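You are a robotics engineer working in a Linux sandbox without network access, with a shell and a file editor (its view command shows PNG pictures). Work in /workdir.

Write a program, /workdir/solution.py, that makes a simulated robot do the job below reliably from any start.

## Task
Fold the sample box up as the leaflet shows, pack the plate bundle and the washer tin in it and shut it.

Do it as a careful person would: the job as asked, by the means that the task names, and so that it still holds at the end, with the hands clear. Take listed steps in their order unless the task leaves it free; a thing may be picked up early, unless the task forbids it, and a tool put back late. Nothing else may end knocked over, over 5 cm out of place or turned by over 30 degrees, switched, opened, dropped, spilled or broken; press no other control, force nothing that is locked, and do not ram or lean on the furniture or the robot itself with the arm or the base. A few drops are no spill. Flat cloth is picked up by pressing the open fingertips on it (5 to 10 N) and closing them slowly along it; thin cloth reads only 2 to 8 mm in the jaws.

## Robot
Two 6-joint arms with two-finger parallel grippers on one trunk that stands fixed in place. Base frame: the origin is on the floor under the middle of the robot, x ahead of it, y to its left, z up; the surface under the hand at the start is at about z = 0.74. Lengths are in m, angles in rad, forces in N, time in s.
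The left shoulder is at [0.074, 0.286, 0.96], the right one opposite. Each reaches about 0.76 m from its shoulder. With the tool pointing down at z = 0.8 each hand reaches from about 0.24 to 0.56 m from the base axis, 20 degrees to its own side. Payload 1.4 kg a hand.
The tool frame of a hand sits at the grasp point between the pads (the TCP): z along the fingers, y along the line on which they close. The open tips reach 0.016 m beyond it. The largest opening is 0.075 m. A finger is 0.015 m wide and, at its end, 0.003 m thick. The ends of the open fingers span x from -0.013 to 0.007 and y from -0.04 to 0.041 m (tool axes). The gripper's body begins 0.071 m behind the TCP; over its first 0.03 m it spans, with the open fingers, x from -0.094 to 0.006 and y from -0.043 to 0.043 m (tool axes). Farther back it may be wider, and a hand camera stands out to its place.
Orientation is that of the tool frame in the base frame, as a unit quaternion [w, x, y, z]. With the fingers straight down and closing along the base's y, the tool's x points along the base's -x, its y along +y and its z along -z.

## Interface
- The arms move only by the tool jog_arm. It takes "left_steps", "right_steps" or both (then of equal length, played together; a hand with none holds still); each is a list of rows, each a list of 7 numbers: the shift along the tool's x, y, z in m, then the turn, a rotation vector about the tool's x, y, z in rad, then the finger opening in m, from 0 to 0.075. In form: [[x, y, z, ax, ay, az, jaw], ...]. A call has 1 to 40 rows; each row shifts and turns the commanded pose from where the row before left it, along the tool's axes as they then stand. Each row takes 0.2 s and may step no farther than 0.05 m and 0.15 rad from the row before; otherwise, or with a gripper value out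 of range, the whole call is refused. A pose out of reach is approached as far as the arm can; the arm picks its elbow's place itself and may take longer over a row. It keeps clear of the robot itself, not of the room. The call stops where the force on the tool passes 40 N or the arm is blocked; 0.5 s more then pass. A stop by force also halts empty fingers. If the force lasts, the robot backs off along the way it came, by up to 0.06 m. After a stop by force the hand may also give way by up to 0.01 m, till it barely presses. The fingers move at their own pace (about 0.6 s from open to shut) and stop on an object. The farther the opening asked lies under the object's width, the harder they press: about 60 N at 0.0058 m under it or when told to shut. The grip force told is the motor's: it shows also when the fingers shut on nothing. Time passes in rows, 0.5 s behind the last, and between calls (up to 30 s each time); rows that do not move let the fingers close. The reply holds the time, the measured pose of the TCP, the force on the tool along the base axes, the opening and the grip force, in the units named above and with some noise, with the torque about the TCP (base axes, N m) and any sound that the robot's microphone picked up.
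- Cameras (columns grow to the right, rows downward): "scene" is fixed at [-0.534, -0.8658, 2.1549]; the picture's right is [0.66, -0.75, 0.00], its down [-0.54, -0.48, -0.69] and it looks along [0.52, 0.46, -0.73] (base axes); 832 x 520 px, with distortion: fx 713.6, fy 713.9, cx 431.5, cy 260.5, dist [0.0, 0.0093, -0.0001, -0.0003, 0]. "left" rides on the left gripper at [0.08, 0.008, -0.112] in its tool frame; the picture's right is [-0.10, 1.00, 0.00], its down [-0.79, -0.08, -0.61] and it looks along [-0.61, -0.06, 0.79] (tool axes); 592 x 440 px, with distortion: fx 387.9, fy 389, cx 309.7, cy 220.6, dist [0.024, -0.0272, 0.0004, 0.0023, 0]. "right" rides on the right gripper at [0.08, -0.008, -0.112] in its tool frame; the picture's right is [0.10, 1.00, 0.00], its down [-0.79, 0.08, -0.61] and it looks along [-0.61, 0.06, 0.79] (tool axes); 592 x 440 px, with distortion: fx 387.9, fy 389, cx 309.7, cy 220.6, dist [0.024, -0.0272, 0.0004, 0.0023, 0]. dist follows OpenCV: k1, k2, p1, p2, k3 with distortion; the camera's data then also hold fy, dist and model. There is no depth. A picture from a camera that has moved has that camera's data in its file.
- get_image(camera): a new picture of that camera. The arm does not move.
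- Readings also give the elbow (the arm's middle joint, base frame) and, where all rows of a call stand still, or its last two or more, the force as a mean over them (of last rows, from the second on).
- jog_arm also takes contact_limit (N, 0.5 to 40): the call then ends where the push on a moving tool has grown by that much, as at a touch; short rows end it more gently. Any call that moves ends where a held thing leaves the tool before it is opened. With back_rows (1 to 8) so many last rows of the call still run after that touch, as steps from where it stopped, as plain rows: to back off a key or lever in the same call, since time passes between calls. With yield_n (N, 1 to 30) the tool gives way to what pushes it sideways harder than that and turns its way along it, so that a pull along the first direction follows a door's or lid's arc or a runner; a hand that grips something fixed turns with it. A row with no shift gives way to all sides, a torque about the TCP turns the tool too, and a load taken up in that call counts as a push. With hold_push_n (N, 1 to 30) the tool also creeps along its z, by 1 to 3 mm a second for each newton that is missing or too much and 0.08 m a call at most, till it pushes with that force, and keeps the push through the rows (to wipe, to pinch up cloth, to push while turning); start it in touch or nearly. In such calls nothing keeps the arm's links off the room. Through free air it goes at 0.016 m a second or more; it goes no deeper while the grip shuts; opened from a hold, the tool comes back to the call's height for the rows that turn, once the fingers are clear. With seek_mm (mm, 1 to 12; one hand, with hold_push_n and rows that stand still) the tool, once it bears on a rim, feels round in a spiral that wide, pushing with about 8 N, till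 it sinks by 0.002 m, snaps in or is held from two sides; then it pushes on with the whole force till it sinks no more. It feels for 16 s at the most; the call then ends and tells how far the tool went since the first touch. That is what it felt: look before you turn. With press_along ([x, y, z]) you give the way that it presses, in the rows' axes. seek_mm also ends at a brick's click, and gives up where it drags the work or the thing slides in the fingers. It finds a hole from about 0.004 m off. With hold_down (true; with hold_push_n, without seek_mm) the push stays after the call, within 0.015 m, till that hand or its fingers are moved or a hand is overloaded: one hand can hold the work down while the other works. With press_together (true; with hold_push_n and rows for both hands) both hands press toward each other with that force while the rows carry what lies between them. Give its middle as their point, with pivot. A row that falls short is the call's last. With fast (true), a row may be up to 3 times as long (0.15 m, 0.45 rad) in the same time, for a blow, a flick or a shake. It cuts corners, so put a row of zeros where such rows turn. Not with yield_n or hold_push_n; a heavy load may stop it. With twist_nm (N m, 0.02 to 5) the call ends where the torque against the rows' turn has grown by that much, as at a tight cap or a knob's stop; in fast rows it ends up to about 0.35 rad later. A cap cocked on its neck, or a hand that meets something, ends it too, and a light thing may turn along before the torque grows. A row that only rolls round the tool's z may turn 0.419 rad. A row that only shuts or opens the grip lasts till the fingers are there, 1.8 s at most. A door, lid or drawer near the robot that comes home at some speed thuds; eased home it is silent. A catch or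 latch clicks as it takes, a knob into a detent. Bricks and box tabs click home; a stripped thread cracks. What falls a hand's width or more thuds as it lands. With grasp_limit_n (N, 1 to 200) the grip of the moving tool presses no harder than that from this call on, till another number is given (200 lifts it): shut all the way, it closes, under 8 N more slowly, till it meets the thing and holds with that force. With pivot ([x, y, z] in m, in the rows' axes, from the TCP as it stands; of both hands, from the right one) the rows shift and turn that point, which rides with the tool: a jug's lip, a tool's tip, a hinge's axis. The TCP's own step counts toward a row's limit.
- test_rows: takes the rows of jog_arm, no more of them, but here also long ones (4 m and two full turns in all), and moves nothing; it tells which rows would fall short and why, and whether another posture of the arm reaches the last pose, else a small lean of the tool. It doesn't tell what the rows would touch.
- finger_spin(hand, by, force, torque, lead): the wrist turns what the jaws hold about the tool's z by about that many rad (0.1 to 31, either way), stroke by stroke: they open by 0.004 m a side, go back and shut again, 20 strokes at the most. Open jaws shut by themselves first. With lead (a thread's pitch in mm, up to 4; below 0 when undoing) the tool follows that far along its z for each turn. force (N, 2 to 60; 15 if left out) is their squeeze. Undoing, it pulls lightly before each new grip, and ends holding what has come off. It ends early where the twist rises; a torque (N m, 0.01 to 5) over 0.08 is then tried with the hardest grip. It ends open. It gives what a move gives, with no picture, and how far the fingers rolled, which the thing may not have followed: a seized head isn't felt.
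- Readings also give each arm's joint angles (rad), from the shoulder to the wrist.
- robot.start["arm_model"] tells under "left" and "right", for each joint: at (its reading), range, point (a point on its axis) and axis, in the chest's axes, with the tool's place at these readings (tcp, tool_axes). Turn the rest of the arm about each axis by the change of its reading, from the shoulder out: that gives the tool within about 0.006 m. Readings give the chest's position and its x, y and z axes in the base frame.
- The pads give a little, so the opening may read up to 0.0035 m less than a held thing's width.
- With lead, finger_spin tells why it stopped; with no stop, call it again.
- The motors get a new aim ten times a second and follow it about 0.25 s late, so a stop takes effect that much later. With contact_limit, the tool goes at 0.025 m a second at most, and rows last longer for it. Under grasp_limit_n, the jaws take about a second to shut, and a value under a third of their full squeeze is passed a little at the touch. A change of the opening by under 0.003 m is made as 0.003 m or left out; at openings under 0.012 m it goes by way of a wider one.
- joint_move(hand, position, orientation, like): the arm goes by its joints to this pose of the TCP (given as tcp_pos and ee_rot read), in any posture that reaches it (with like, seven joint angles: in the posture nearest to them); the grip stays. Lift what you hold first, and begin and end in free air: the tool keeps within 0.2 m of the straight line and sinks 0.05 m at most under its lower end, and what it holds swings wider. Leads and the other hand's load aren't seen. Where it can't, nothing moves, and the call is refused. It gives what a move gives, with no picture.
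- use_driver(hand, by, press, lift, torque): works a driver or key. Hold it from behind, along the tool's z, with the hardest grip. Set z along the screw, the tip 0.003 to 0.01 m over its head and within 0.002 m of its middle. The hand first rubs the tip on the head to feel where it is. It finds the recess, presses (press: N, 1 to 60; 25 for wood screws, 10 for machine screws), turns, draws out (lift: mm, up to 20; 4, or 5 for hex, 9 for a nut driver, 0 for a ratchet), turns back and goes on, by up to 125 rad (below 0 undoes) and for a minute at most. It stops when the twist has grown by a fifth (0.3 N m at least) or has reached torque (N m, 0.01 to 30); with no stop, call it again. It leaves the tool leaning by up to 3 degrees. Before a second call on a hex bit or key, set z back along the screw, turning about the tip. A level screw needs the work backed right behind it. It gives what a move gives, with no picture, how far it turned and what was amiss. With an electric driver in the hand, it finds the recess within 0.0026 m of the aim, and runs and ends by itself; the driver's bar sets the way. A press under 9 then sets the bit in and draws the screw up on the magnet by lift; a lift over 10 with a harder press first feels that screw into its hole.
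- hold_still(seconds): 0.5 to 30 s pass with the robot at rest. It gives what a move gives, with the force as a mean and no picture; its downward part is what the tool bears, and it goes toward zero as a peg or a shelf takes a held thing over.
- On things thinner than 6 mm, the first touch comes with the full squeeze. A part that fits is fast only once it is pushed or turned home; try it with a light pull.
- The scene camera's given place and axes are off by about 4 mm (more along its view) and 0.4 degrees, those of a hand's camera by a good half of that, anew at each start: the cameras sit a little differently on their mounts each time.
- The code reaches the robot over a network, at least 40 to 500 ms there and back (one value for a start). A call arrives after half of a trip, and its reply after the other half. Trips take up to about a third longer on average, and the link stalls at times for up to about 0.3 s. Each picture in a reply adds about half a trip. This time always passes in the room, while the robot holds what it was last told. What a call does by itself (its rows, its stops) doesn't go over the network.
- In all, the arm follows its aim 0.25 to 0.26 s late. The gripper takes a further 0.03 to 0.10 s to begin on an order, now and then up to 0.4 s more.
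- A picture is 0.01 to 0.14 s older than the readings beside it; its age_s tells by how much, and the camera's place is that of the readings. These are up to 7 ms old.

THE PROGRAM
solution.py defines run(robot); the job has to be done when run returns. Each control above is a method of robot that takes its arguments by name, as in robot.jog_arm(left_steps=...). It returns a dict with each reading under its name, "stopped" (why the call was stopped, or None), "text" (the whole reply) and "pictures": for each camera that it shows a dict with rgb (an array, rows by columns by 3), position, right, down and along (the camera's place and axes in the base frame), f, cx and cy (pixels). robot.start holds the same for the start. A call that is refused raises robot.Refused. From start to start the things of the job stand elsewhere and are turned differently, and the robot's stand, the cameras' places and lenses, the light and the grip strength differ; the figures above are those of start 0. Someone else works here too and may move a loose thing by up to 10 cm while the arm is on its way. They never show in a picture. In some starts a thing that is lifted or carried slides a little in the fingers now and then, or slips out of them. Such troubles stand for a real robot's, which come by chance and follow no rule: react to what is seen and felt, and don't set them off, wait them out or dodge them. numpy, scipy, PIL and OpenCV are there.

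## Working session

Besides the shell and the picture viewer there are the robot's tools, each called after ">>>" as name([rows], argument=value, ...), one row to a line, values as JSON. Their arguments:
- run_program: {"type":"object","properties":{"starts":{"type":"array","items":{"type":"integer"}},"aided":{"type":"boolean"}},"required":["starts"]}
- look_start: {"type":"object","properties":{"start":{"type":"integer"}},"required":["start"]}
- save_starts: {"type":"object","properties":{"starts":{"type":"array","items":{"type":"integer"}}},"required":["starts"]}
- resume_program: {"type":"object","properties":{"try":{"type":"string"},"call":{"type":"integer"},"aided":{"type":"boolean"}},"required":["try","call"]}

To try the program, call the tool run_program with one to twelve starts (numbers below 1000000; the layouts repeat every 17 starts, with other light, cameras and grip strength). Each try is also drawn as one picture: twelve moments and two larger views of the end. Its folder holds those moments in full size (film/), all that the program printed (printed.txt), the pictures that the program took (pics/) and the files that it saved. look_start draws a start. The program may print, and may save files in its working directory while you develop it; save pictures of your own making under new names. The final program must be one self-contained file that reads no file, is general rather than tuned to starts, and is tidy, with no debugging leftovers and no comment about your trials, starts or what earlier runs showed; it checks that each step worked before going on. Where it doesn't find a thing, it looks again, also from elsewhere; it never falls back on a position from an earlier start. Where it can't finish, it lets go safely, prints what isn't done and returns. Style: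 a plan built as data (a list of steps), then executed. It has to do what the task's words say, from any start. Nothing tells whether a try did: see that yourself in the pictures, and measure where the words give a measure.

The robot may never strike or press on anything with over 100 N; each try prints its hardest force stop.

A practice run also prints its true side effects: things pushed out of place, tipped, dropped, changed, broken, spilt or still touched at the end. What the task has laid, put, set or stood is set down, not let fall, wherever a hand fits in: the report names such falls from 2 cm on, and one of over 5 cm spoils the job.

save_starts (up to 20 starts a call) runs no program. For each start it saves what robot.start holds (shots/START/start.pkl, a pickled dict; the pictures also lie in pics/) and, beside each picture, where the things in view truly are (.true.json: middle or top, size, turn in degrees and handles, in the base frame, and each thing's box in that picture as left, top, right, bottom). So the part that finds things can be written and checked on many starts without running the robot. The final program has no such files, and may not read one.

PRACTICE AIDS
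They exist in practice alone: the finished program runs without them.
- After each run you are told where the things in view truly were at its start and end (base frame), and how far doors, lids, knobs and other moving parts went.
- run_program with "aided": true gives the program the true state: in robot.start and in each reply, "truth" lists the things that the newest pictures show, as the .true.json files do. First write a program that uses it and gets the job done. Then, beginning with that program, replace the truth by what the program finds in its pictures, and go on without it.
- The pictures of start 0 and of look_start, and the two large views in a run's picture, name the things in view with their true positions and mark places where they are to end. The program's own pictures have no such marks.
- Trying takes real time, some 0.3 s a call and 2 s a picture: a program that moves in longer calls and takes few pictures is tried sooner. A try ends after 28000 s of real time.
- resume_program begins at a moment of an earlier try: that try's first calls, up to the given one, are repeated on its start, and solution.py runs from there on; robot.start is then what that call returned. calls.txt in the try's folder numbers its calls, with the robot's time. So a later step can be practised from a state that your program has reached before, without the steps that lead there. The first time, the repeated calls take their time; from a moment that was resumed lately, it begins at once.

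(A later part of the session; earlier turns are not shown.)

```bash
cd /workdir; sed -n '/=== #72/,$p' runs/070_start11/log.txt | grep -v '^ *fit' | cut -c1-200
```

```text
=== #72 183s crack the near side attempt 0
    plan cost 0.2 option 0 of 24 {'l': ([0.0, 0.3, -0.96], [0.0, 0.96, 0.3]), 'r': ([-0.21, 0.21, -0.96], [-0.67, 0.68, 0.3])} at [407.   88.4] 0.4s
      #77 r aim [107.5  30.    5.4] miss [1.  1.2 1.1] F [-0.8  1.7 21.2] w29.8
      #78 l aim [-13.3 -30.  151.5] miss [-0.5 -0.9 -2.7] F [-4.6  2.7 -2. ] w2.0
      #80 l aim [-67.6 -30.  139.4] miss [ 1.5 -0.3 -0.3] F [ 1.8  0.  -0.8] w39.9
      #81 r aim [107.5  30.   75.4] miss [-0.8  2.3  2.9] F [-0.5 -0.8 -1.3] w29.8
  #85 233s cpu17  box [408.1  89.4 179.7] err [-5.9 -2.5  0.4] tilt 0
      lid -2(-0) ns 16(18) nw 0(12!!) fs 85(84)
=== #85 233s stand the near side up attempt 0
    plan cost 0.3 option 0 of 3 {'l': ([0.0, 0.64, -0.76], [0.0, -0.76, -0.64]), 'r': ([-0.0, 0.0, -1.0], [1.0, -0.01, -0.0])} at [408.1  89.4] 0.5s
      #89 r aim [20. 60.  3.] miss [0.2 1.8 0.1] F [-0.8 -1.6 23.3] w50.0
      #90 l aim [150.5 -30.    1.3] miss [-4.2  0.9  2.2] F [-0.8 -0.4  0.3] w45.1
      #91 l aim [ 55.1 -30.   33.3] miss [-3.7  0.3 -2.5] F [ 4.1  3.6 14.7] w20.7
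      #93 l aim [ 68.5 -30.  103.3] miss [3.9 0.1 0.6] F [-1.   0.1 -0.5] w23.5
      #94 r aim [20. 60. 73.] miss [-0.4  0.8  0.9] F [ 1.4 -0.2 -0.3] w50.0
  #97 272s cpu19  box [406.7  89.5 179.9] err [-7.4 -2.7  0.7] tilt 0
      bw 2(0) lid -3(-0) ns 81(87) nw 2(12!!) nfe 2(-13!!) nbe 1(-13!!) fs 84(84)
=== #97 272s turn the far back ear in attempt 0
    plan cost 1.4 option 9 of 12 {'r': ([-0.3, 0.14, -0.94], [0.0, -0.99, -0.15]), 'l': ([-0.0, -0.0, -1.0], [0.87, 0.49, -0.0])} at [406.7  89.5] 3.2s
      #101 l aim [   0. -110.    3.] miss [2.2 0.6 0.7] F [-0.2 -0.2 17.1] w49.6
      #102 r aim [-61.6  43.7  16. ] miss [-5.7  0.1  4.2] F [2.  1.  0.2] w0.0
      #104 r aim [-45.8  94.4  76.3] miss [-0.4  0.4 -0.4] F [ 1.5  0.9 -1. ] w0.0
      #105 l aim [   0. -110.   73.] miss [1.9 0.1 0.1] F [-0.9  0.4 -0.8] w49.6
  #108 305s cpu23  box [407.2  89.6 179.9] err [-6.9 -2.7  0.6] tilt 0
      bw 2(-1) lid -3(0) ns 81(87) nw 3(12!!) nfe 2(-13!!) nbe 1(-13!!) fs 79(78) fbe 91(-0!!)
=== #108 305s turn the near back ear in attempt 0
    plan cost 1.3 option 0 of 12 {'l': ([-0.03, 0.15, -0.99], [0.2, -0.97, -0.15]), 'r': ([-0.0, 0.0, -1.0], [1.0, -0.01, -0.0])} at [407.2  89.6] 3.2s
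      #112 r aim [  0. 260.   3.] miss [ 1.4  1.2 -0.2] F [-0.2 -0.  13.6] w50.0
      #113 l aim [62.3 43.7 16.3] miss [ 5.9 -0.4 -1. ] F [-0.9  0.9  0. ] w0.0
      #115 l aim [46.6 94.4 76.3] miss [ 0.3 -1.5 -0.5] F [-0.3 -0.9 -1.1] w0.0
      #116 r aim [  0. 260.  73.] miss [0.1 0.7 0.3] F [ 0.1  0.2 -1.1] w50.0
  #119 338s cpu28  box [406.2  92.4 180.2] err [-7.9  0.1  0.9] tilt 0
      bw 3(-0) lid -4(0) ns 89(74!!) nw 5(12!!) nfe 2(-13!!) nbe 0(92!!) fs 79(78) fw -2(1) fbe 91(86)
=== #119 338s turn the near back ear in attempt 1
    plan cost 1.2 option 0 of 12 {'l': ([-0.03, 0.15, -0.99], [0.2, -0.97, -0.15]), 'r': ([-0.0, 0.0, -1.0], [1.0, -0.01, -0.0])} at [406.2  92.4] 2.9s
      #123 r aim [ -0. 260.   3.] miss [-0.4 -0.  -0.2] F [-1.6  0.4 14.1] w50.0
      #124 l aim [60.5 43.7 13.8] miss [ 6.5 -3.9 -2.1] F [-1.3  0.5 -1. ] w0.0
      #126 l aim [44.6 94.4 74.2] miss [ 1.2 -1.5  0. ] F [ 0.6 -0.2 -0.3] w0.0
      #127 r aim [ -0. 260.  73.] miss [-0.8  0.3  0.1] F [ 0.   0.  -0.7] w50.0
  #130 371s cpu32  box [406.6  92.4 180.2] err [-7.5  0.1  0.9] tilt 0
      bw 3(-0) lid -4(0) ns 89(74!!) nw 6(12) nfe 2(-13!!) nbe 84(97!!) fs 79(78) fw -2(1) fbe 91(86)
=== #130 371s turn the far front ear in attempt 0
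    plan cost 0.8 option 2 of 6 {'l': ([-0.15, 0.0, -0.99], [0.0, 1.0, 0.0]), 'r': ([-0.0, 0.0, -1.0], [0.7, -0.71, -0.0])} at [406.6  92.4] 1.6s
      #134 r aim [ -0. 110.   3.] miss [1.3 1.  0.1] F [ 0.8  2.2 14.3] w50.0
      #135 l aim [-63.  -43.7  16. ] miss [-2.8  0.4  0.9] F [ 1.8 -0.7 -0.8] w0.0
      #137 l aim [-47.4 -94.4  76. ] miss [3.5 0.3 1.2] F [-0.8  1.1 -0.2] w0.0
      #138 r aim [ -0. 110.  73.] miss [0.1 2.2 0.3] F [-0.8  0.4 -0.4] w50.0
  #141 403s cpu35  box [407.1  90.9 180.1] err [-6.4 -1.4  0.6] tilt 0
      bw 3(0) lid -4(-0) ns 89(74!!) nw 7(12) nfe 2(-13!!) nbe 84(97!!) fs 78(78) ffe 87(89) fbe 88(86)
=== #141 403s turn the near front ear in attempt 0
    plan cost 1.0 option 5 of 6 {'l': ([-0.3, 0.28, -0.91], [0.0, 0.96, 0.3]), 'r': ([0.0, -0.0, -1.0], [-0.7, 0.71, -0.0])} at [407.1  90.9] 1.4s
      #145 r aim [  0. 110.   3.] miss [0.6 1.2 0.2] F [-0.8  0.  13.3] w50.0
      #146 l aim [ 60.5 -43.7  15.9] miss [ 7.  -0.8 -0.3] F [-0.6 -0.2 -0.9] w0.0
      #148 l aim [ 44.6 -94.4  76.3] miss [ 2.  -0.5 -1.1] F [ 1.2 -0.1 -1.2] w0.0
      #149 r aim [  0. 110.  73.] miss [-0.1  2.1 -0.6] F [0.3 1.  0.1] w50.0
  #152 435s cpu37  box [406.6  91.8 180.2] err [-7.  -0.5  0.7] tilt 0
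      bw 3(0) lid -4(-0) ns 88(80!!) nw 7(12) nfe 88(88) nbe 84(97!!) fs 78(78) ffe 87(89) fbe 88(86)
=== #152 435s crack the front wall attempt 0
    plan cost 2.3 option 8 of 12 {'r': ([0.0, -0.64, -0.76], [0.0, 0.76, -0.64]), 'l': ([0.0, 0.39, -0.92], [0.0, 0.92, 0.39])} at [406.6  91.8] 2.0s
crack the front wall: the box is not where it was
      #158 l aim [   2.5 -122.6  104. ] miss [ 0.3  0.1 -1.1] F [ 0.5 -0.1 -0.8] w30.4
  #161 459s cpu42  box [406.9  91.1 180.2] err [-6.7 -1.1  0.7] tilt 0
      flap -2(0) ns 89(80!!) nw 7(12) nfe 88(88) nbe 84(97!!) fs 78(78) ffe 87(89) fbe 88(86)
=== #161 459s crack the front wall attempt 1
    plan cost 2.5 option 10 of 12 {'r': ([0.0, -0.64, -0.76], [0.0, 0.76, -0.64]), 'l': ([0.0, 0.39, -0.92], [0.0, 0.92, 0.39])} at [406.9  91.1] 2.2s
      #165 l aim [   0.  -113.6    6.1] miss [0.5 1.8 1.7] F [ 1.6 -0.  21.6] w29.8
      #166 r aim [ 87.2   0.7 102.8] miss [-1.4  0.5  1.4] F [ 2.6  4.6 -2.4] w2.0
      #168 r aim [ 88.7  24.3 120.3] miss [ 0.3  1.1 -1.2] F [ 0.   0.2 -0.1] w39.9
      #169 l aim [   0.  -113.6   76.1] miss [0.6 1.2 1.9] F [1.1 0.4 0.9] w29.8
  #172 506s cpu47  box [406.5  91.3 180.1] err [-6.8 -0.7  0.8] tilt 0
      fw 8(8) flap -3(0) ns 90(87) nw 8(12) nfe 87(87) nbe 84(92!!) fs 77(78) ffe 87(88) fbe 87(86)
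=== #172 506s roll the front wall over attempt 0
    plan cost 2.0 option 0 of 2 {'l': ([0.41, 0.0, -0.91], [0.91, 0.0, 0.41]), 'r': ([0.0, -0.56, -0.83], [0.0, 0.83, -0.56])} at [406.5  91.3] 0.1s
      #176 r aim [-86.5  45.   35.9] miss [-2.7 -0.8 -1.9] F [-0.2 -0.5 14.1] w2.0
      #177 l aim [  42.  -207.     2.9] miss [-1.4 -0.4  3.4] F [-0.2 -1.6  3.9] w0.0
      #178 l aim [ 42.  -43.6  82.8] miss [-12.1   8.1 -15.1] F [-0.  -0.1  0.7] w54.1
      #179 r aim [-86.5  45.  100.9] miss [ 0.3  0.3 -2.1] F [2.6 0.8 0. ] w39.9
    plan cost 0.7 option 0 of 2 {'l': ([0.41, 0.0, -0.91], [0.91, 0.0, 0.41]), 'r': ([0.0, -0.39, -0.92], [0.0, 0.92, -0.39])} at [406.4  92. ] 0.1s
      #181 r aim [86.5 45.  35.6] miss [-0.1 -0.9  0.2] F [-0.6 -0.2 13.7] w2.0
      #182 l aim [ 42.  -63.   27.3] miss [ -7.    3.1 -13.3] F [-1.3  2.6 -0.1] w33.8
      #183 l grip 0 -> 33.7
      #184 l grip 30 -> 33.8
      #185 l aim [ 42.  -63.   87.3] miss [-10.9  -4.1 -32. ] F [-5.2 -1.1 -8.6] w33.8
      #186 r aim [ 86.5  45.  100.6] miss [-1.   2.  -0.4] F [-0.2 -0.4 -0.7] w39.9
roll the front wall over: the inner wall did not go in
  !! #187 stopped (left hand): the held thing left the tool; the commanded pose is now the measured one
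      #189 l aim [ 35.4 -82.9  99.7] miss [-3.6 -1.4  3.8] F [ 0.5 -0.5 -1. ] w29.8
  #192 562s cpu50  box [431.8  88.8 192.9] err [-0.5  0.  -0.2] tilt 0
      fw 71(8!!) wt 61(-1!!) iw 61(-1!!) ns 89(87) nw 8(12) nfe 90(88) nbe 87(92) fs 78(68!!) ffe 90(79!!) fbe 86(86)
=== #192 562s roll the front wall over attempt 1
    plan cost 100.0 option None of 2  at [431.8  88.8] 0.1s
    plan cost 3.2 option 0 of 2 {'l': ([0.41, 0.03, -0.91], [0.91, 0.07, 0.41]), 'r': ([0.0, -0.56, -0.83], [0.0, 0.83, -0.56])} at [405.  90.] 0.1s
    plan cost 100.0 option None of 6  at [431.8  88.8] 1.6s
roll the front wall over: the hands find no room for it
  #197 570s cpu53  box [425.9  88.9 193.7] err [-6.4  0.1  0.6] tilt 0
      fw 76(8!!) wt 41(-1!!) iw 42(-1!!) ns 83(87) nw 8(12) nfe 90(88) nbe 87(92) fs 72(68) ffe 90(79!!) fbe 85(86)
=== #197 570s roll the front wall over attempt 2
    plan cost 100.0 option None of 2  at [425.9  88.9] 0.1s
    plan cost 100.0 option None of 2  at [405.  90.] 0.1s
    plan cost 100.0 option None of 2  at [420.  90.] 0.1s
    plan cost 100.0 option None of 2  at [390.  90.] 0.1s
    plan cost 100.0 option None of 2  at [405. 130.] 0.1s
    plan cost 100.0 option None of 2  at [405.  50.] 0.1s
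    plan cost 6.6 option 0 of 2 {'l': ([0.41, 0.03, -0.91], [0.91, 0.07, 0.41]), 'r': ([0.0, -0.64, -0.76], [0.0, 0.76, -0.64])} at [405.  90.] 0.1s
    plan cost 100.0 option None of 2  at [405.  90.] 0.1s
    plan cost 100.0 option None of 2  at [420. 130.] 0.1s
    plan cost 100.0 option None of 2  at [420.  50.] 0.1s
    plan cost 100.0 option None of 2  at [390. 130.] 0.1s
    plan cost 100.0 option None of 2  at [390.  50.] 0.1s
    plan cost 100.0 option None of 2  at [420.  90.] 0.1s
    plan cost 100.0 option None of 2  at [420.  90.] 0.1s
    plan cost 3.5 option 0 of 2 {'l': ([0.41, 0.03, -0.91], [0.91, 0.07, 0.41]), 'r': ([0.0, -0.64, -0.76], [0.0, 0.76, -0.64])} at [390.  90.] 0.1s
    plan cost 100.0 option None of 6  at [425.9  88.9] 1.5s
roll the front wall over: the hands find no room for it
  #202 578s cpu57  box [425.1  89.8 193.9] err [-7.2  1.   0.7] tilt 0
      fw 76(8!!) wt 41(-1!!) iw 41(-1!!) lid -2(0) ns 83(87) nw 10(12) nfe 175(88!!) nbe 87(92) fs 70(68) ffe 90(79!!) fbe 85(86)
=== #202 578s roll the front wall over attempt 2
    plan cost 100.0 option None of 2  at [425.1  89.8] 0.1s
    plan cost 100.0 option None of 2  at [405.  90.] 0.1s
    plan cost 100.0 option None of 2  at [420.  90.] 0.1s
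    plan cost 100.0 option None of 2  at [390.  90.] 0.1s
    plan cost 100.0 option None of 2  at [405. 130.] 0.1s
    plan cost 100.0 option None of 2  at [405.  50.] 0.1s
    plan cost 7.6 option 0 of 2 {'l': ([0.41, 0.03, -0.91], [0.91, 0.07, 0.41]), 'r': ([0.0, -0.64, -0.76], [0.0, 0.76, -0.64])} at [405.  90.] 0.1s
    plan cost 100.0 option None of 2  at [405.  90.] 0.1s
    plan cost 100.0 option None of 2  at [420. 130.] 0.1s
    plan cost 100.0 option None of 2  at [420.  50.] 0.1s
    plan cost 100.0 option None of 2  at [390. 130.] 0.1s
    plan cost 100.0 option None of 2  at [390.  50.] 0.1s
    plan cost 100.0 option None of 2  at [420.  90.] 0.1s
    plan cost 100.0 option None of 2  at [420.  90.] 0.1s
    plan cost 4.4 option 0 of 2 {'l': ([0.41, 0.03, -0.91], [0.91, 0.07, 0.41]), 'r': ([0.0, -0.64, -0.76], [0.0, 0.76, -0.64])} at [390.  90.] 0.1s
    plan cost 100.0 option None of 6  at [425.1  89.8] 1.5s
roll the front wall over: the hands find no room for it
  #207 586s cpu60  box [425.3  90.6 193.8] err [-7.   1.8  0.7] tilt 0
      fw 76(8!!) wt 41(-1!!) iw 41(-1!!) lid -3(0) ns 83(87) nw 11(12) nfe 176(88!!) nbe 87(92) fs 69(68) ffe 90(79!!) fbe 85(86)
=== #207 586s roll the front wall over attempt 2
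    plan cost 100.0 option None of 2  at [425.3  90.6] 0.1s
    plan cost 100.0 option None of 2  at [405.  90.] 0.1s
    plan cost 100.0 option None of 2  at [420.  90.] 0.1s
    plan cost 100.0 option None of 2  at [390.  90.] 0.1s
    plan cost 100.0 option None of 2  at [405. 130.] 0.1s
    plan cost 100.0 option None of 2  at [405.  50.] 0.1s
    plan cost 8.0 option 0 of 2 {'l': ([0.41, 0.03, -0.91], [0.91, 0.07, 0.41]), 'r': ([0.0, -0.64, -0.76], [0.0, 0.76, -0.64])} at [405.  90.] 0.1s
    plan cost 100.0 option None of 2  at [405.  90.] 0.1s
    plan cost 100.0 option None of 2  at [420. 130.] 0.1s
    plan cost 100.0 option None of 2  at [420.  50.] 0.1s
    plan cost 100.0 option None of 2  at [390. 130.] 0.1s
    plan cost 100.0 option None of 2  at [390.  50.] 0.1s
    plan cost 100.0 option None of 2  at [420.  90.] 0.1s
    plan cost 100.0 option None of 2  at [420.  90.] 0.1s
    plan cost 4.8 option 0 of 2 {'l': ([0.41, 0.03, -0.91], [0.91, 0.07, 0.41]), 'r': ([0.0, -0.56, -0.83], [0.0, 0.83, -0.56])} at [390.  90.] 0.1s
    plan cost 2.4 option 0 of 6 {'l': ([0.0, -0.3, -0.96], [0.0, -0.96, 0.3]), 'r': ([-0.0, 0.0, -1.0], [0.7, -0.71, -0.0])} at [425.3  90.6] 1.9s
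roll the front wall over: the box is not where it was
      #213 l aim [  0.7 -44.3 103.9] miss [ 0.   0.2 -2.3] F [-0.1 -0.5 -0.7] w49.8
      #214 l aim [  0.8 -38.3 133.3] miss [-1.1 -0.4  0.3] F [ 1.5 -1.8 -1.3] w49.8
      #215 r aim [ -2.5 219.9 102.5] miss [ 0.3 -0.7 -2.6] F [ 2.1  0.3 -1.7] w50.0
  #218 608s cpu64  box [424.9  91.2 193.9] err [-7.4  2.4  0.8] tilt 0
      fw 76(8!!) wt 41(-1!!) iw 41(-1!!) bw 2(-0) lid -3(0) ns 83(87) nw 12(12) nfe 176(88!!) nbe 86(92) fs 69(68) ffe 90(79!!) fbe 85(86)
END roll the front wall over 614s
```

View /workdir/runs/070_start11/film.png

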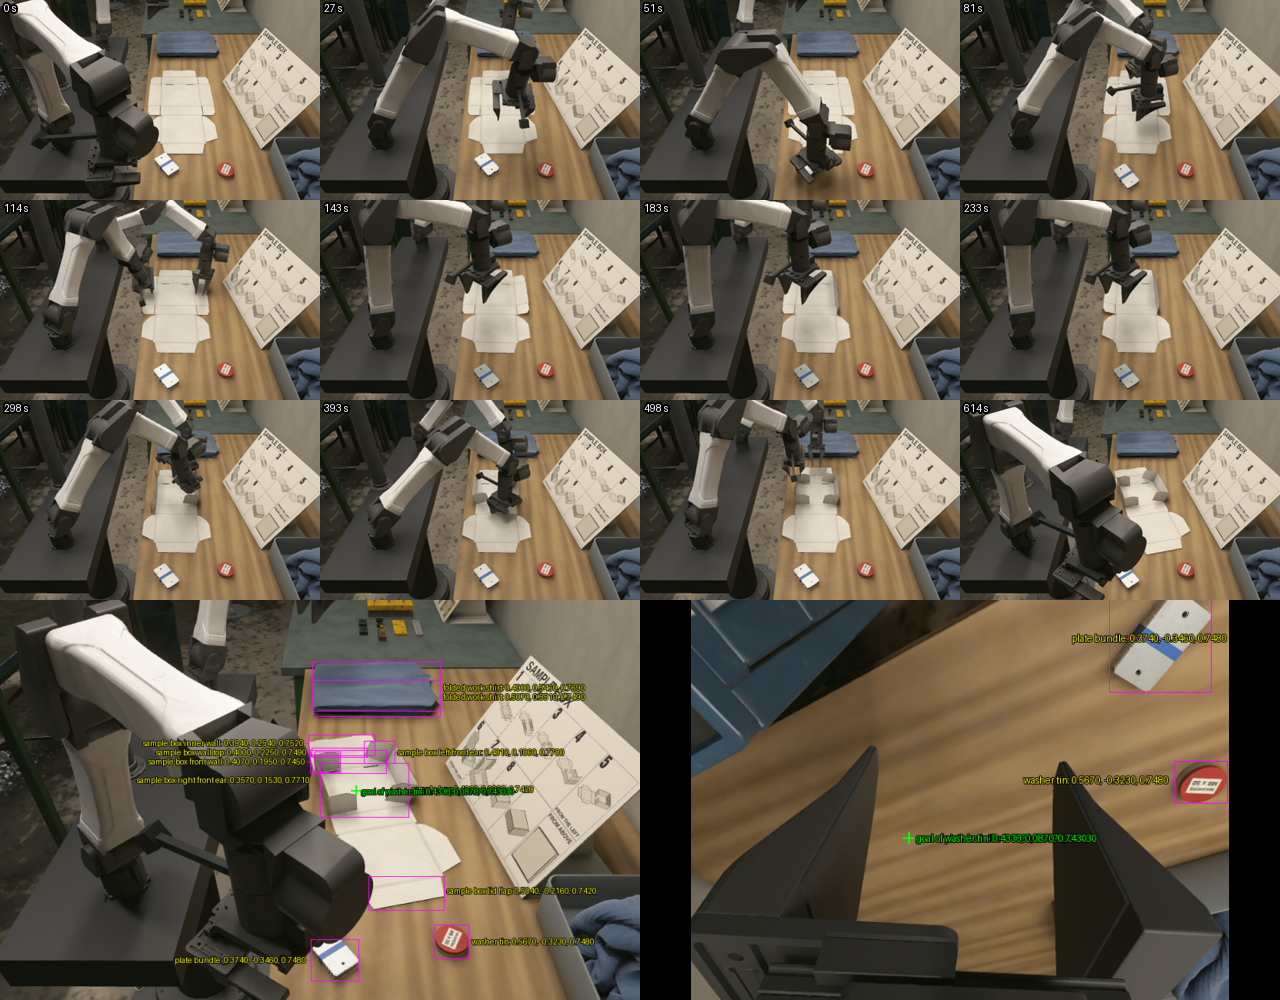

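```bash
cd /workdir; cat dev/rep.py; ls runs/070_start11/pics | tail -30 | tr '\n' ' '; cat runs/070_start11/printed.txt | head
```

```text
import os; os.environ['OFFLINE']='1'
import pickle, sys, glob, time, numpy as np, cv2
sys.path.insert(0,'/workdir')
import solution as S
def load(run, n, belief=None):
    d=pickle.load(open(f'/workdir/runs/{run}/sight{n:04d}.pkl','rb'))
    if belief is None: belief=S.Belief.__new__(S.Belief); belief.__dict__.update(pickle.loads(d['belief']))
    f=glob.glob(f'/workdir/runs/{run}/pics/{n:03d}_{d["hand"]}.png') or [sorted(glob.glob(f'/workdir/runs/{run}/pics/*_left.png')+glob.glob(f'/workdir/runs/{run}/pics/*_right.png'),key=lambda f:int(os.path.basename(f).split('_')[0]))[::-1][::-1][[k for k in numbers(run)].index(n)-len(numbers(run))]]
    pic=dict(d['picture'],rgb=cv2.imread(f[0])[...,::-1].copy())
    s=S.Sight(belief,d['hand'],pic,d['white'],d['jaw'],d['other']); s.n=n; s.truth=d['truth']; s.d=d; return s
def numbers(run): return sorted(int(f[-8:-4]) for f in glob.glob(f'/workdir/runs/{run}/sight*.pkl'))
def overlay(s, fit=None, scale=1):
    im=s.picture['rgb'][...,::-1].copy(); im[~s.free]=im[~s.free]*0.6
    im=cv2.resize(im,None,fx=scale,fy=scale)
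    e=S.box_edges(s,s.view() if fit is None else fit.view,s.belief.shape if fit is None else dict(zip(S.CREASES,np.degrees(fit.creases))))
    for i,p in enumerate(e.pixels):
        if e.shown[i]: cv2.circle(im,tuple(int(v) for v in (p+0.5)*scale),1,(255,0,0) if fit is None else (0,200,0) if fit.found[i] else (0,0,255),-1)
    cv2.putText(im,str(s.n),(4,16),0,0.6,(0,255,255),2); return im
def sheet(ims,cols,out='/workdir/v/m.png',w=None):
    if w: ims=[cv2.resize(i,(w,i.shape[0]*w//i.shape[1]),interpolation=cv2.INTER_AREA) for i in ims]
    ims=ims+[ims[0]*0]*(-len(ims)%cols); cv2.imwrite(out,np.vstack([np.hstack(ims[i:i+cols]) for i in range(0,len(ims),cols)]))
class Stub: pass
def eyes_for(belief):
    rig=Stub(); rig.belief=belief; rig.robot=Stub(); rig.robot.truth={}; rig.robot.n=0; rig.robot.t=0; room=S.Room(); pl=S.Planner(rig,room); return S.Eyes(rig,pl)
213_left.json 213_left.png 214_right.json 214_right.png 216_left.json 216_left.png 217_right.json 217_right.png 235_left.json 235_left.png 236_right.json 236_right.png 240_left.json 240_left.png 241_right.json 241_right.png 245_left.json 245_left.png 246_right.json 246_right.png 250_left.json 250_left.png 251_right.json 251_right.png 255_left.json 255_left.png 262_left.json 262_left.png 263_right.json 263_right.png END roll the front wall over
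```

```bash
cd /workdir; sed -n '/crack the far side attempt 0/,$p' runs/070_start3/log.txt | grep -v '^ *fit\|plan cost 100' | cut -c1-170 | head -170
```

```text
=== #100 184s crack the far side attempt 0
    plan cost 0.4 option 2 of 4 {'l': ([0.0, -0.48, -0.88], [0.0, 0.88, -0.48]), 'r': ([0.06, 0.19, -0.98], [0.27, 0.94, 0.2])} at [404.3 -91.7] 0.9s
      #105 r aim [-107.5    0.     4.6] miss [ 1.7 -0.4 -2.1] F [ 1.   2.  19.5] w29.4
      #106 l aim [150.8   0.    0.9] miss [ 1.7 -0.3  1.4] F [1.9 2.5 5.4] w44.9
      #107 l aim [ 78.8  -0.  161.3] miss [-2.4  2.2 -4.1] F [7.2 2.  2.8] w45.6
      #109 l aim [148.5   0.  117. ] miss [ 2.4  0.4 -1.2] F [ 1.1  1.2 -1.4] w44.9
      #110 r aim [-107.5    0.    74.6] miss [0.1 1.6 0.2] F [-0.8  0.9 -0.8] w29.4
  #114 227s cpu22  box [404.7 -91.3  -0.1] err [-9.   1.6 -0.1] tilt 0
      lid -2(-0) fs 14(0!!)
=== #114 227s stand the far side up attempt 0
    plan cost 1.7 option 2 of 3 {'r': ([-0.06, 0.64, -0.76], [0.08, -0.76, -0.64]), 'l': ([-0.1, 0.0, -1.0], [0.99, -0.01, -0.1])} at [404.7 -91.3] 1.2s
      #118 l aim [ -0.  110.    3.2] miss [ 2.3 -1.2 -1.3] F [-0.8  0.4 22.1] w50.0
      #119 r aim [-150.9  -30.     1.2] miss [1.4 0.  0.4] F [ 3.2 -1.   3.4] w44.9
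      #120 r aim [-55.1 -30.   31.5] miss [-3.1  0.9 -1.4] F [-3.7  1.6  7.1] w20.2
      #122 r aim [-68.7 -30.  101.6] miss [ 0.3 -1.1 -0.1] F [-0.1  0.2 -0.2] w23.1
      #123 l aim [ -0.  110.   73.2] miss [ 1.2  0.  -2. ] F [-0.7  0.6 -0.6] w50.0
  #126 263s cpu24  box [404.5 -91.5  -0.2] err [-6.5  1.9  0.5] tilt 0
      fs 84(16!!)
=== #126 263s crack the near side attempt 0
    plan cost 0.4 option 3 of 24 {'r': ([0.0, 0.48, -0.88], [0.0, -0.88, -0.48]), 'l': ([-0.14, 0.14, -0.98], [-0.69, 0.7, 0.2])} at [404.5 -91.5] 1.7s
      #130 l aim [107.5  30.    4.6] miss [ 1.  -0.6  0. ] F [-0.1  0.  22.4] w30.2
      #131 r aim [-23.5 -30.  143.3] miss [-0.3 -0.2 -0.9] F [-2.6  0.3 -1.9] w2.1
      #133 r aim [-70.9 -30.  134.8] miss [ 1.1 -0.4  1.2] F [-0.1  0.   0.1] w39.9
      #134 l aim [107.5  30.   74.6] miss [-1.5  1.1 -1.6] F [-0.4 -1.3  0. ] w30.2
  #138 301s cpu28  box [403.2 -91.8  -0.5] err [-9.   1.6 -0. ] tilt 0
      lid -2(0) ns 15(16) nw 0(10!!) fs 85(84)
=== #138 301s stand the near side up attempt 0
    plan cost 0.2 option 0 of 3 {'r': ([0.0, 0.64, -0.76], [0.0, -0.76, -0.64]), 'l': ([-0.0, 0.0, -1.0], [1.0, -0.01, -0.0])} at [403.2 -91.8] 0.5s
      #142 l aim [20. 60.  3.] miss [ 1.5 -1.2 -0.9] F [ 0.   0.6 22.7] w50.4
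      #143 r aim [150.7 -30.    1.3] miss [ 0.9 -0.2  1.3] F [-0.2  0.4  4.2] w44.9
      #144 r aim [ 55.1 -30.   32.5] miss [-6.3 -1.2 -3.5] F [ 3.   2.5 14.8] w20.4
      #146 r aim [ 68.6 -30.  102.5] miss [ 0.9 -0.7  1.5] F [-0.5  0.2 -0.4] w23.1
      #147 l aim [20. 60. 73.] miss [-1.2  0.9 -2.9] F [-1.5 -1.6 -0.5] w50.4
  #150 336s cpu29  box [403.1 -91.7  -0.5] err [-9.2  1.9 -0.1] tilt 0
      lid -3(-0) ns 87(87) nw 2(10!!) nfe 1(-14!!) nbe 1(-14!!) fs 84(84)
=== #150 336s turn the far back ear in attempt 0
    plan cost 1.4 option 9 of 12 {'l': ([-0.3, 0.14, -0.94], [0.0, -0.99, -0.15]), 'r': ([-0.0, 0.0, -1.0], [1.0, -0.01, -0.0])} at [403.1 -91.7] 2.9s
      #154 r aim [  -0. -110.    3.] miss [ 1.2  0.3 -1.4] F [-0.6  0.3 12.2] w50.0
      #155 l aim [-61.5  43.7  15.8] miss [-5.2 -0.   1.3] F [3.5 2.7 0.7] w0.0
      #157 l aim [-45.7  94.4  76.3] miss [ 0.7  0.3 -2.3] F [-1.1 -0.9 -1.1] w0.0
      #158 r aim [  -0. -110.   73.] miss [ 0.2  0.  -0.3] F [ 0.2 -0.4  0.1] w50.0
  #161 364s cpu34  box [403.2 -91.2  -0.5] err [-9.3  2.5 -0.2] tilt 0
      lid -4(0) ns 87(87) nw 3(10!!) nfe 1(-14!!) nbe 1(-14!!) fs 81(84) fbe 84(-1!!)
=== #161 364s turn the near back ear in attempt 0
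    plan cost 0.9 option 0 of 12 {'r': ([0.0, 0.0, -1.0], [0.0, -1.0, 0.0]), 'l': ([0.2, -0.0, -0.98], [0.98, -0.01, 0.2])} at [403.2 -91.2] 2.9s
      #165 l aim [ -0.  260.    4.6] miss [ 0.4 -2.2 -1.2] F [-2.8 -1.  13.3] w49.8
      #166 r aim [60.9 43.7 14.3] miss [ 4.4 -4.  -1.6] F [-0.8  1.7  0.5] w0.0
      #168 r aim [44.9 94.4 75.1] miss [-0.1 -2.4 -0.1] F [ 1.5 -2.2 -1.1] w0.0
      #169 l aim [ -0.  260.   74.6] miss [ 1.1  0.5 -1.3] F [ 1.9 -0.5  0. ] w49.8
  #172 393s cpu38  box [401.9 -93.4  -0.9] err [-10.4   0.1  -0.5] tilt 0
      bw 3(-0) lid -4(0) ns 90(80!!) nw 3(10!!) nfe 1(-14!!) nbe 93(88) fs 81(79) fbe 84(84)
=== #172 393s turn the far front ear in attempt 0
    plan cost 0.7 option 2 of 6 {'r': ([-0.15, 0.0, -0.99], [0.0, 1.0, 0.0]), 'l': ([0.15, -0.26, -0.96], [0.47, -0.83, 0.3])} at [401.9 -93.4] 1.2s
      #176 l aim [ -0.  110.    5.4] miss [ 2.8 -1.9 -2.1] F [ 1.6 -0.2 12.7] w49.8
      #177 r aim [-62.4 -43.7  16. ] miss [-3.2 -1.2  1.7] F [ 2.3 -1.6 -0.6] w0.0
      #179 r aim [-46.6 -94.4  76. ] miss [ 1.3  1.  -0.1] F [-0.2  0.4 -1.7] w0.0
      #180 l aim [ -0.  110.   75.4] miss [ 0.9  0.3 -2.2] F [ 1.3 -0.1  0.4] w49.8
  #183 421s cpu40  box [403.5 -93.5  -0.4] err [-8.9  0.1 -0. ] tilt 0
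      fw -2(0) bw 3(-0) lid -5(0) ns 89(80!!) nw 4(10!!) nfe 1(-14!!) nbe 93(88) fs 78(79) ffe 82(83) fbe 84(84)
=== #183 421s turn the near front ear in attempt 0
    plan cost 1.1 option 5 of 6 {'r': ([-0.3, 0.28, -0.91], [0.0, 0.96, 0.3]), 'l': ([-0.0, -0.0, -1.0], [0.97, 0.25, -0.0])} at [403.5 -93.5] 1.3s
      #187 l aim [  0. 110.   3.] miss [ 1.2 -1.9 -0.5] F [-2.7 -2.1 12.9] w49.8
      #188 r aim [ 60.4 -43.7  15.6] miss [ 5.3 -0.2  0. ] F [-2.4 -0.8 -0.6] w0.0
      #190 r aim [ 44.4 -94.4  75.7] miss [1.4 0.4 0.7] F [-0.2  0.4 -0.6] w0.0
      #191 l aim [  0. 110.  73.] miss [ 0.4 -0.3 -2.1] F [ 1.3  1.7 -1. ] w49.8
  #194 448s cpu43  box [403.  -94.1  -0.6] err [-9.3 -0.5 -0.2] tilt 0
      bw 4(0) lid -5(-0) ns 89(81!!) nw 4(10) nfe 85(86) nbe 90(88) fs 77(75) fw -2(1) ffe 82(83) fbe 84(84)
=== #194 448s crack the front wall attempt 0
    plan cost 1.4 option 8 of 12 {'l': ([0.0, -0.64, -0.76], [0.0, 0.76, -0.64]), 'r': ([0.0, 0.48, -0.88], [0.0, 0.88, 0.48])} at [403.  -94.1] 2.0s
      #198 r aim [  -0.  -113.6    6.8] miss [ 0.7 -1.2 -1.3] F [-2.4  2.  19.5] w29.8
      #199 l aim [ 86.8  -1.1 104.2] miss [-0.  -0.5 -1.8] F [ 3.8  4.5 -2.3] w2.1
      #201 l aim [ 87.3  23.7 120.9] miss [ 2.4 -0.9 -1.4] F [-1.5 -1.8 -1.1] w39.9
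      #202 r aim [  -0.  -113.6   76.8] miss [-0.7  0.   1.5] F [ 0.4 -0.5 -0.3] w29.8
  #205 489s cpu46  box [403.  -92.9  -0.5] err [-9.2  0.6 -0.2] tilt 0
      fw 7(8) bw 4(-0) lid -6(0) ns 88(88) nw 5(10) nfe 83(85) nbe 91(88) fs 76(75) fw -2(1) ffe 81(83) fbe 84(84)
=== #205 489s roll the front wall over attempt 0
    plan cost 1.0 option 0 of 2 {'r': ([0.41, 0.03, -0.91], [0.91, 0.07, 0.41]), 'l': ([0.0, -0.56, -0.83], [0.0, 0.83, -0.56])} at [403.  -92.9] 0.1s
      #209 l aim [-86.5  45.   35.9] miss [ 1.3 -3.2 -0.2] F [ 2.4  3.  10.2] w2.1
      #210 r aim [  42.  -207.6    3.2] miss [ 0.4 -1.7  1.7] F [1.8 0.3 3. ] w0.0
      #211 r aim [ 42.  -43.6  81. ] miss [ 0.6  5.4 -0.1] F [ 2.6 -1.8  3.2] w54.0
      #212 l aim [-86.5  45.  100.9] miss [ 1.8 -1.2 -2.8] F [ 1.   0.5 -0.6] w40.1
    plan cost 0.3 option 0 of 2 {'r': ([0.41, 0.03, -0.91], [0.91, 0.07, 0.41]), 'l': ([0.0, -0.39, -0.92], [0.0, 0.92, -0.39])} at [402.8 -93.9] 0.1s
      #214 l aim [86.5 45.  35.6] miss [ 1.1 -1.3 -3. ] F [ 0.8  2.2 13.6] w2.1
      #215 r aim [ 42.  -63.   27.3] miss [-1.9  8.7 -4. ] F [0.3 2.1 0.5] w30.2
      #216 r grip 0 -> 8.6
      #217 r grip 30 -> 29.8
      #218 r aim [ 42.  -63.   87.3] miss [1.2 1.  0.9] F [-0.2 -0.1  0. ] w29.6
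      #219 l aim [ 86.5  45.  100.6] miss [ 1.1 -0.5 -2.7] F [0.3 0.5 0. ] w40.1
  #222 532s cpu49  box [401.2 -91.9  -1.5] err [-9.1 -0.1 -0.1] tilt 0
      fw 51(52) wt 78(52!!) iw 78(58!!) bw 4(0) lid -6(-0!!) ns 90(88) nw 6(10) nfe 147(86!!) nbe 90(88) fs 86(84) fw -2(1) ffe 90(84!!) fbe 84(84)
=== #222 532s roll the front wall over attempt 1
    plan cost 1.8 option 0 of 2 {'r': ([0.41, 0.03, -0.91], [0.91, 0.07, 0.41]), 'l': ([0.0, -0.56, -0.83], [0.0, 0.83, -0.56])} at [401.2 -91.9] 0.1s
      #226 l aim [-86.5  45.   35.9] miss [ 1.5 -1.6 -4.8] F [-1.1  1.   9.1] w2.1
      #227 r aim [ 42.  -43.6  79.3] miss [-8.7  5.1 -9. ] F [ 0.4  0.2 -0.4] w54.6
      #228 l aim [-86.5  45.  100.9] miss [-0.3 -1.7 -2.9] F [-0.  -0.8  0. ] w39.9
    plan cost 0.2 option 0 of 2 {'r': ([0.41, 0.03, -0.91], [0.91, 0.07, 0.41]), 'l': ([0.0, -0.39, -0.92], [0.0, 0.92, -0.39])} at [401.2 -91.9] 0.1s
      #230 l aim [86.5 45.  35.6] miss [-0.3 -0.9 -3.6] F [ 0.1  0.1 15.1] w2.1
      #231 r aim [ 42.  -63.   27.3] miss [-2.2 -8.1 -5.4] F [-0.6  0.2  1.5] w30.2
      #232 r grip 0 -> 2.1
      #233 r grip 30 -> 30.0
      #234 r aim [ 42.  -63.   87.3] miss [-0.2 -3.2 -0.2] F [2.1 0.7 0.2] w30.0
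      #235 l aim [ 86.5  45.  100.6] miss [ 0.2 -0.5 -2.6] F [ 0.2  0.2 -0.5] w40.1
roll the front wall over: the inner wall did not go in
  #240 571s cpu51  box [400.4 -94.4  -2.2] err [-8.7 -0.2 -0. ] tilt 0
      fw 27(28) wt 58(52) iw 58(58) bw 4(0) lid -6(-0) ns 91(88) nw 7(10) nfe 88(86) nbe 90(88) fs 83(81) fw -2(1) ffe 90(83!!) fbe 84(84)
=== #240 571s roll the front wall over attempt 2
    plan cost 2.0 option 0 of 2 {'r': ([0.41, 0.03, -0.91], [0.91, 0.07, 0.41]), 'l': ([0.0, -0.56, -0.83], [0.0, 0.83, -0.56])} at [400.4 -94.4] 0.1s
      #244 l aim [-86.5  45.   35.9] miss [ 0.4 -1.3 -0.5] F [-3.7 -0.9 12.1] w2.1
      #245 r aim [ 42.  -43.6  79.3] miss [ -9.9   3.4 -13.6] F [0.  0.1 0.4] w55.2
      #246 l aim [-86.5  45.  100.9] miss [ 0.4 -0.   0.1] F [ 1.9  1.9 -0.2] w40.1
    plan cost 0.1 option 0 of 2 {'r': ([0.41, 0.03, -0.91], [0.91, 0.07, 0.41]), 'l': ([0.0, -0.39, -0.92], [0.0, 0.92, -0.39])} at [400.1 -94.9] 0.1s
      #248 l aim [86.5 45.  35.6] miss [-1.3  0.  -2.6] F [-1.5 -0.  12. ] w2.1
      #249 r aim [ 42.  -63.   27.3] miss [-6.1 -1.1 -6.3] F [-2.4 -0.4  0.6] w30.0
      #250 r grip 0 -> 2.1
      #251 r grip 30 -> 29.8
      #252 r aim [ 42.  -63.   87.3] miss [1.1 0.4 0.6] F [-0.1  0.5  0. ] w30.0
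      #253 l aim [ 86.5  45.  100.6] miss [-1.   0.7 -1.5] F [ 1.   0.6 -0.9] w40.1
roll the front wall over: the inner wall did not go in
  #258 610s cpu53  box [400.3 -95.5  -3.3] err [-8.7 -0.4 -0. ] tilt 0
      fw 19(21) wt 65(52!!) iw 66(58!!) bw 4(-0) lid -6(0!!) ns 91(88) nw 8(10) nfe 88(86) nbe 90(88) fs 83(81) fw -2(1) ffe 90(83!!) fbe 84(84)
=== #258 610s roll the front wall over attempt 2
    plan cost 1.2 option 0 of 2 {'r': ([0.41, 0.03, -0.91], [0.91, 0.07, 0.41]), 'l': ([0.0, -0.56, -0.83], [0.0, 0.83, -0.56])} at [400.3 -95.5] 0.1s
      #262 l aim [-86.5  45.   35.9] miss [ 0.4 -2.5 -0.8] F [ 0.2  0.3 10.5] w2.1
      #263 r aim [ 42.  -43.6  79.3] miss [ -8.6   2.8 -14.2] F [0.1 0.2 0.6] w55.0
      #264 l aim [-86.5  45.  100.9] miss [-1.6  0.3  1.9] F [-3.7 -0.9 -0.2] w40.1
    plan cost 0.1 option 0 of 2 {'r': ([0.41, 0.03, -0.91], [0.91, 0.07, 0.41]), 'l': ([0.0, -0.39, -0.92], [0.0, 0.92, -0.39])} at [400.2 -96.3] 0.1s
      #266 l aim [86.5 45.  35.6] miss [ 0.3  0.6 -0.9] F [ 1.2 -1.9 12.2] w2.1
      #267 r aim [ 42.  -63.   27.3] miss [-3.8 -2.8 -5.7] F [-1.2  1.1  0.8] w29.8
      #268 r grip 0 -> 2.1
      #269 r grip 30 -> 29.8
      #270 r aim [ 42.  -63.   87.3] miss [1.6 1.  0.5] F [ 0.3  0.4 -0.2] w30.0
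      #271 l aim [ 86.5  45.  100.6] miss [ 0.5  0.7 -0.7] F [ 1.2  0.1 -0.6] w40.1
roll the front wall over: the inner wall did not go in
  #276 650s cpu56  box [399.2 -96.1  -4.5] err [-9.2 -0.  -0. ] tilt 0
      fw 16(20) wt 72(52!!) iw 72(58!!) bw 4(-0) lid -6(-0!!) ns 91(88) nw 8(10) nfe 88(86) nbe 90(88) fs 83(81) fw -2(1) ffe 90(83!!) fbe 84(84)
=== #276 650s roll the front wall over attempt 2
    plan cost 0.7 option 0 of 2 {'r': ([0.41, 0.03, -0.91], [0.91, 0.07, 0.41]), 'l': ([0.0, -0.64, -0.76], [0.0, 0.76, -0.64])} at [399.2 -96.1] 0.1s
      #280 l aim [-86.5  45.   36.1] miss [-0.6 -1.8  0.8] F [-0.8  0.5 10.6] w2.1
      #281 r aim [ 42.  -43.6  79.3] miss [ -9.    2.6 -12.9] F [ 1.2 -1.4  1.3] w54.6
      #282 l aim [-86.5  45.  101.1] miss [-0.3 -0.  -1.7] F [ 0.8 -0.4  0.2] w40.1
    plan cost 0.1 option 0 of 2 {'r': ([0.41, 0.03, -0.91], [0.91, 0.07, 0.41]), 'l': ([0.0, -0.39, -0.92], [0.0, 0.92, -0.39])} at [398.5 -97.2] 0.1s
      #284 l aim [86.5 45.  35.6] miss [ 0.4  1.1 -2.3] F [-0.4  0.  11.7] w2.1
      #285 r aim [ 42.  -63.   27.3] miss [-4.7 -2.3 -7.1] F [-1.7 -0.4  0.6] w30.4
      #286 r grip 0 -> 2.1
      #287 r grip 30 -> 30.0
      #288 r aim [ 42.  -63.   87.3] miss [-0.9 -1.6 -1.7] F [-0.7  0.2 -0.1] w30.0
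      #289 l aim [ 86.5  45.  100.6] miss [-0.1  1.1 -0.1] F [ 0.7 -0.5  0.1] w40.1
roll the front wall over: the inner wall did not go in
  #294 689s cpu58  box [397.1 -98.6  -5.5] err [-9.2 -0.4 -0.1] tilt 0
      fw 20(21) wt 65(52!!) iw 66(58!!) bw 4(0) lid -6(-0) ns 91(88) nw 8(10) nfe 88(86) nbe 90(88) fs 83(81) fw -2(1) ffe 90(84!!) fbe 83(84)
END roll the front wall over 695s
```

```bash
cd /workdir; grep -n "def " dev/fold.py dev/ops.py | cut -c1-150; sed -n '/^def roll/,/^def [a-z]*[^r]/p' dev/fold.py | head -120
```

```text
dev/fold.py:3:def on_panel(pl, name, along, out, depth=0.0, angles={}):
dev/fold.py:8:def panel_axes(pl, name, angles={}):
dev/fold.py:12:def width(name):
dev/fold.py:21:def landing(key, height=0.07):
dev/fold.py:26:def edge_stances(out, swivels=(-0.1, 0, 0.1)):
dev/fold.py:30:def hold_stroke(point, force=22, on='base', jaw=0.05, angles={}):
dev/fold.py:34:def upright_stroke(pl, name, along, force=14):
dev/fold.py:41:def lift_keys(pl, name, along, shape, end, push, lift, lean, jaw, side, follow=0.0):
dev/fold.py:44:    def key(a, r, force, step=0.005):
dev/fold.py:46:    def load(a, share):
dev/fold.py:53:def pry_strokes(pl, name, edge, along, end=35):
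dev/fold.py:60:def hoist_strokes(pl, name, handle, along, spot, end=48):
dev/fold.py:64:    def grip(a, depth=0.024): return on_panel(pl, handle, along, width(handle) - depth, (thick - CARD) / 2, shape(a))
dev/fold.py:65:    def key(a, jaw, share=0.0, depth=0.024, step=0.008):
dev/fold.py:76:def sweep_keys(pl, name, along, shape, angles, lever, lean, jaws, side):
dev/fold.py:94:def panel_stroke(pl, name, along, end, start):
dev/fold.py:98:def ear_stroke(pl, name, end=150):
dev/fold.py:100:    def key(a, F, depth=-0.0055, dz=0):
dev/fold.py:111:def front_shape(a):
dev/fold.py:117:def front_stroke(pl, way):
dev/fold.py:120:    def roll(a, F, jaw=None):
dev/fold.py:129:def pair(pl, options, box=None, quiet=False):
dev/fold.py:142:def lid_shape(a): return {'back wall': min(a, 90), 'lid': max(a - 90, 0)}
dev/fold.py:144:def raise_stroke(pl, wing, end=50):
dev/fold.py:146:    def grip(a, depth=0.022): return on_panel(pl, wing, along, width(wing) - depth, 0, {**lid_shape(a), wing: 95})
dev/fold.py:147:    def key(a, jaw, share=0.0, depth=0.022, step=0.012):
dev/fold.py:156:def front_hold(pl, along, force=8, angles={}):
dev/fold.py:161:def shut_stroke(pl, end=130):
dev/fold.py:175:def pokes(way, slopes, sideways=(-0.5, -0.25, 0, 0.25, 0.5)):
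dev/fold.py:181:def prop_stroke(pl):
dev/fold.py:182:    def key(a, force, away=0.0):
dev/fold.py:189:def tuck_stroke(pl):
dev/fold.py:191:    def key(lid, flap, push, away=0.0):
dev/ops.py:2:def shifted(aims, d): return [a._replace(pose=pose(p=d) @ a.pose) for a in aims]
dev/ops.py:4:def touch_down(rig, h, aims, rest):
dev/ops.py:9:def let_go(rig, o, H):
dev/ops.py:12:def where(rig, h, label=''):
dev/ops.py:16:def drag(pl, goal, spots={'left': (0, -0.06), 'right': (0, 0.22)}, N=9):
dev/ops.py:27:def take_places(pl, h, o, A, H):
dev/ops.py:35:def pry(pl, options):
dev/ops.py:42:def peek(rig, cam='scene'): print('   #%d' % (rig.robot.n + 1), {short(k): v['now'] for k, v in things(rig.robot.get_image(camera=cam)).
dev/ops.py:44:def hoist(pl, name, grips):
dev/ops.py:51:def fold_panel(pl, h, name, along, end, spots, hold=2, probe=()):
dev/ops.py:61:def fold_ear(pl, h, name, spot, on, hold=2):
dev/ops.py:67:def unpinch(rig, o):
dev/ops.py:70:def roll_front(pl, h='left'):
dev/ops.py:82:def nudge(pl, h, name, along):
dev/ops.py:86:def pk(rig, h, label):
dev/ops.py:90:def pq(rig, h, label=''):
```

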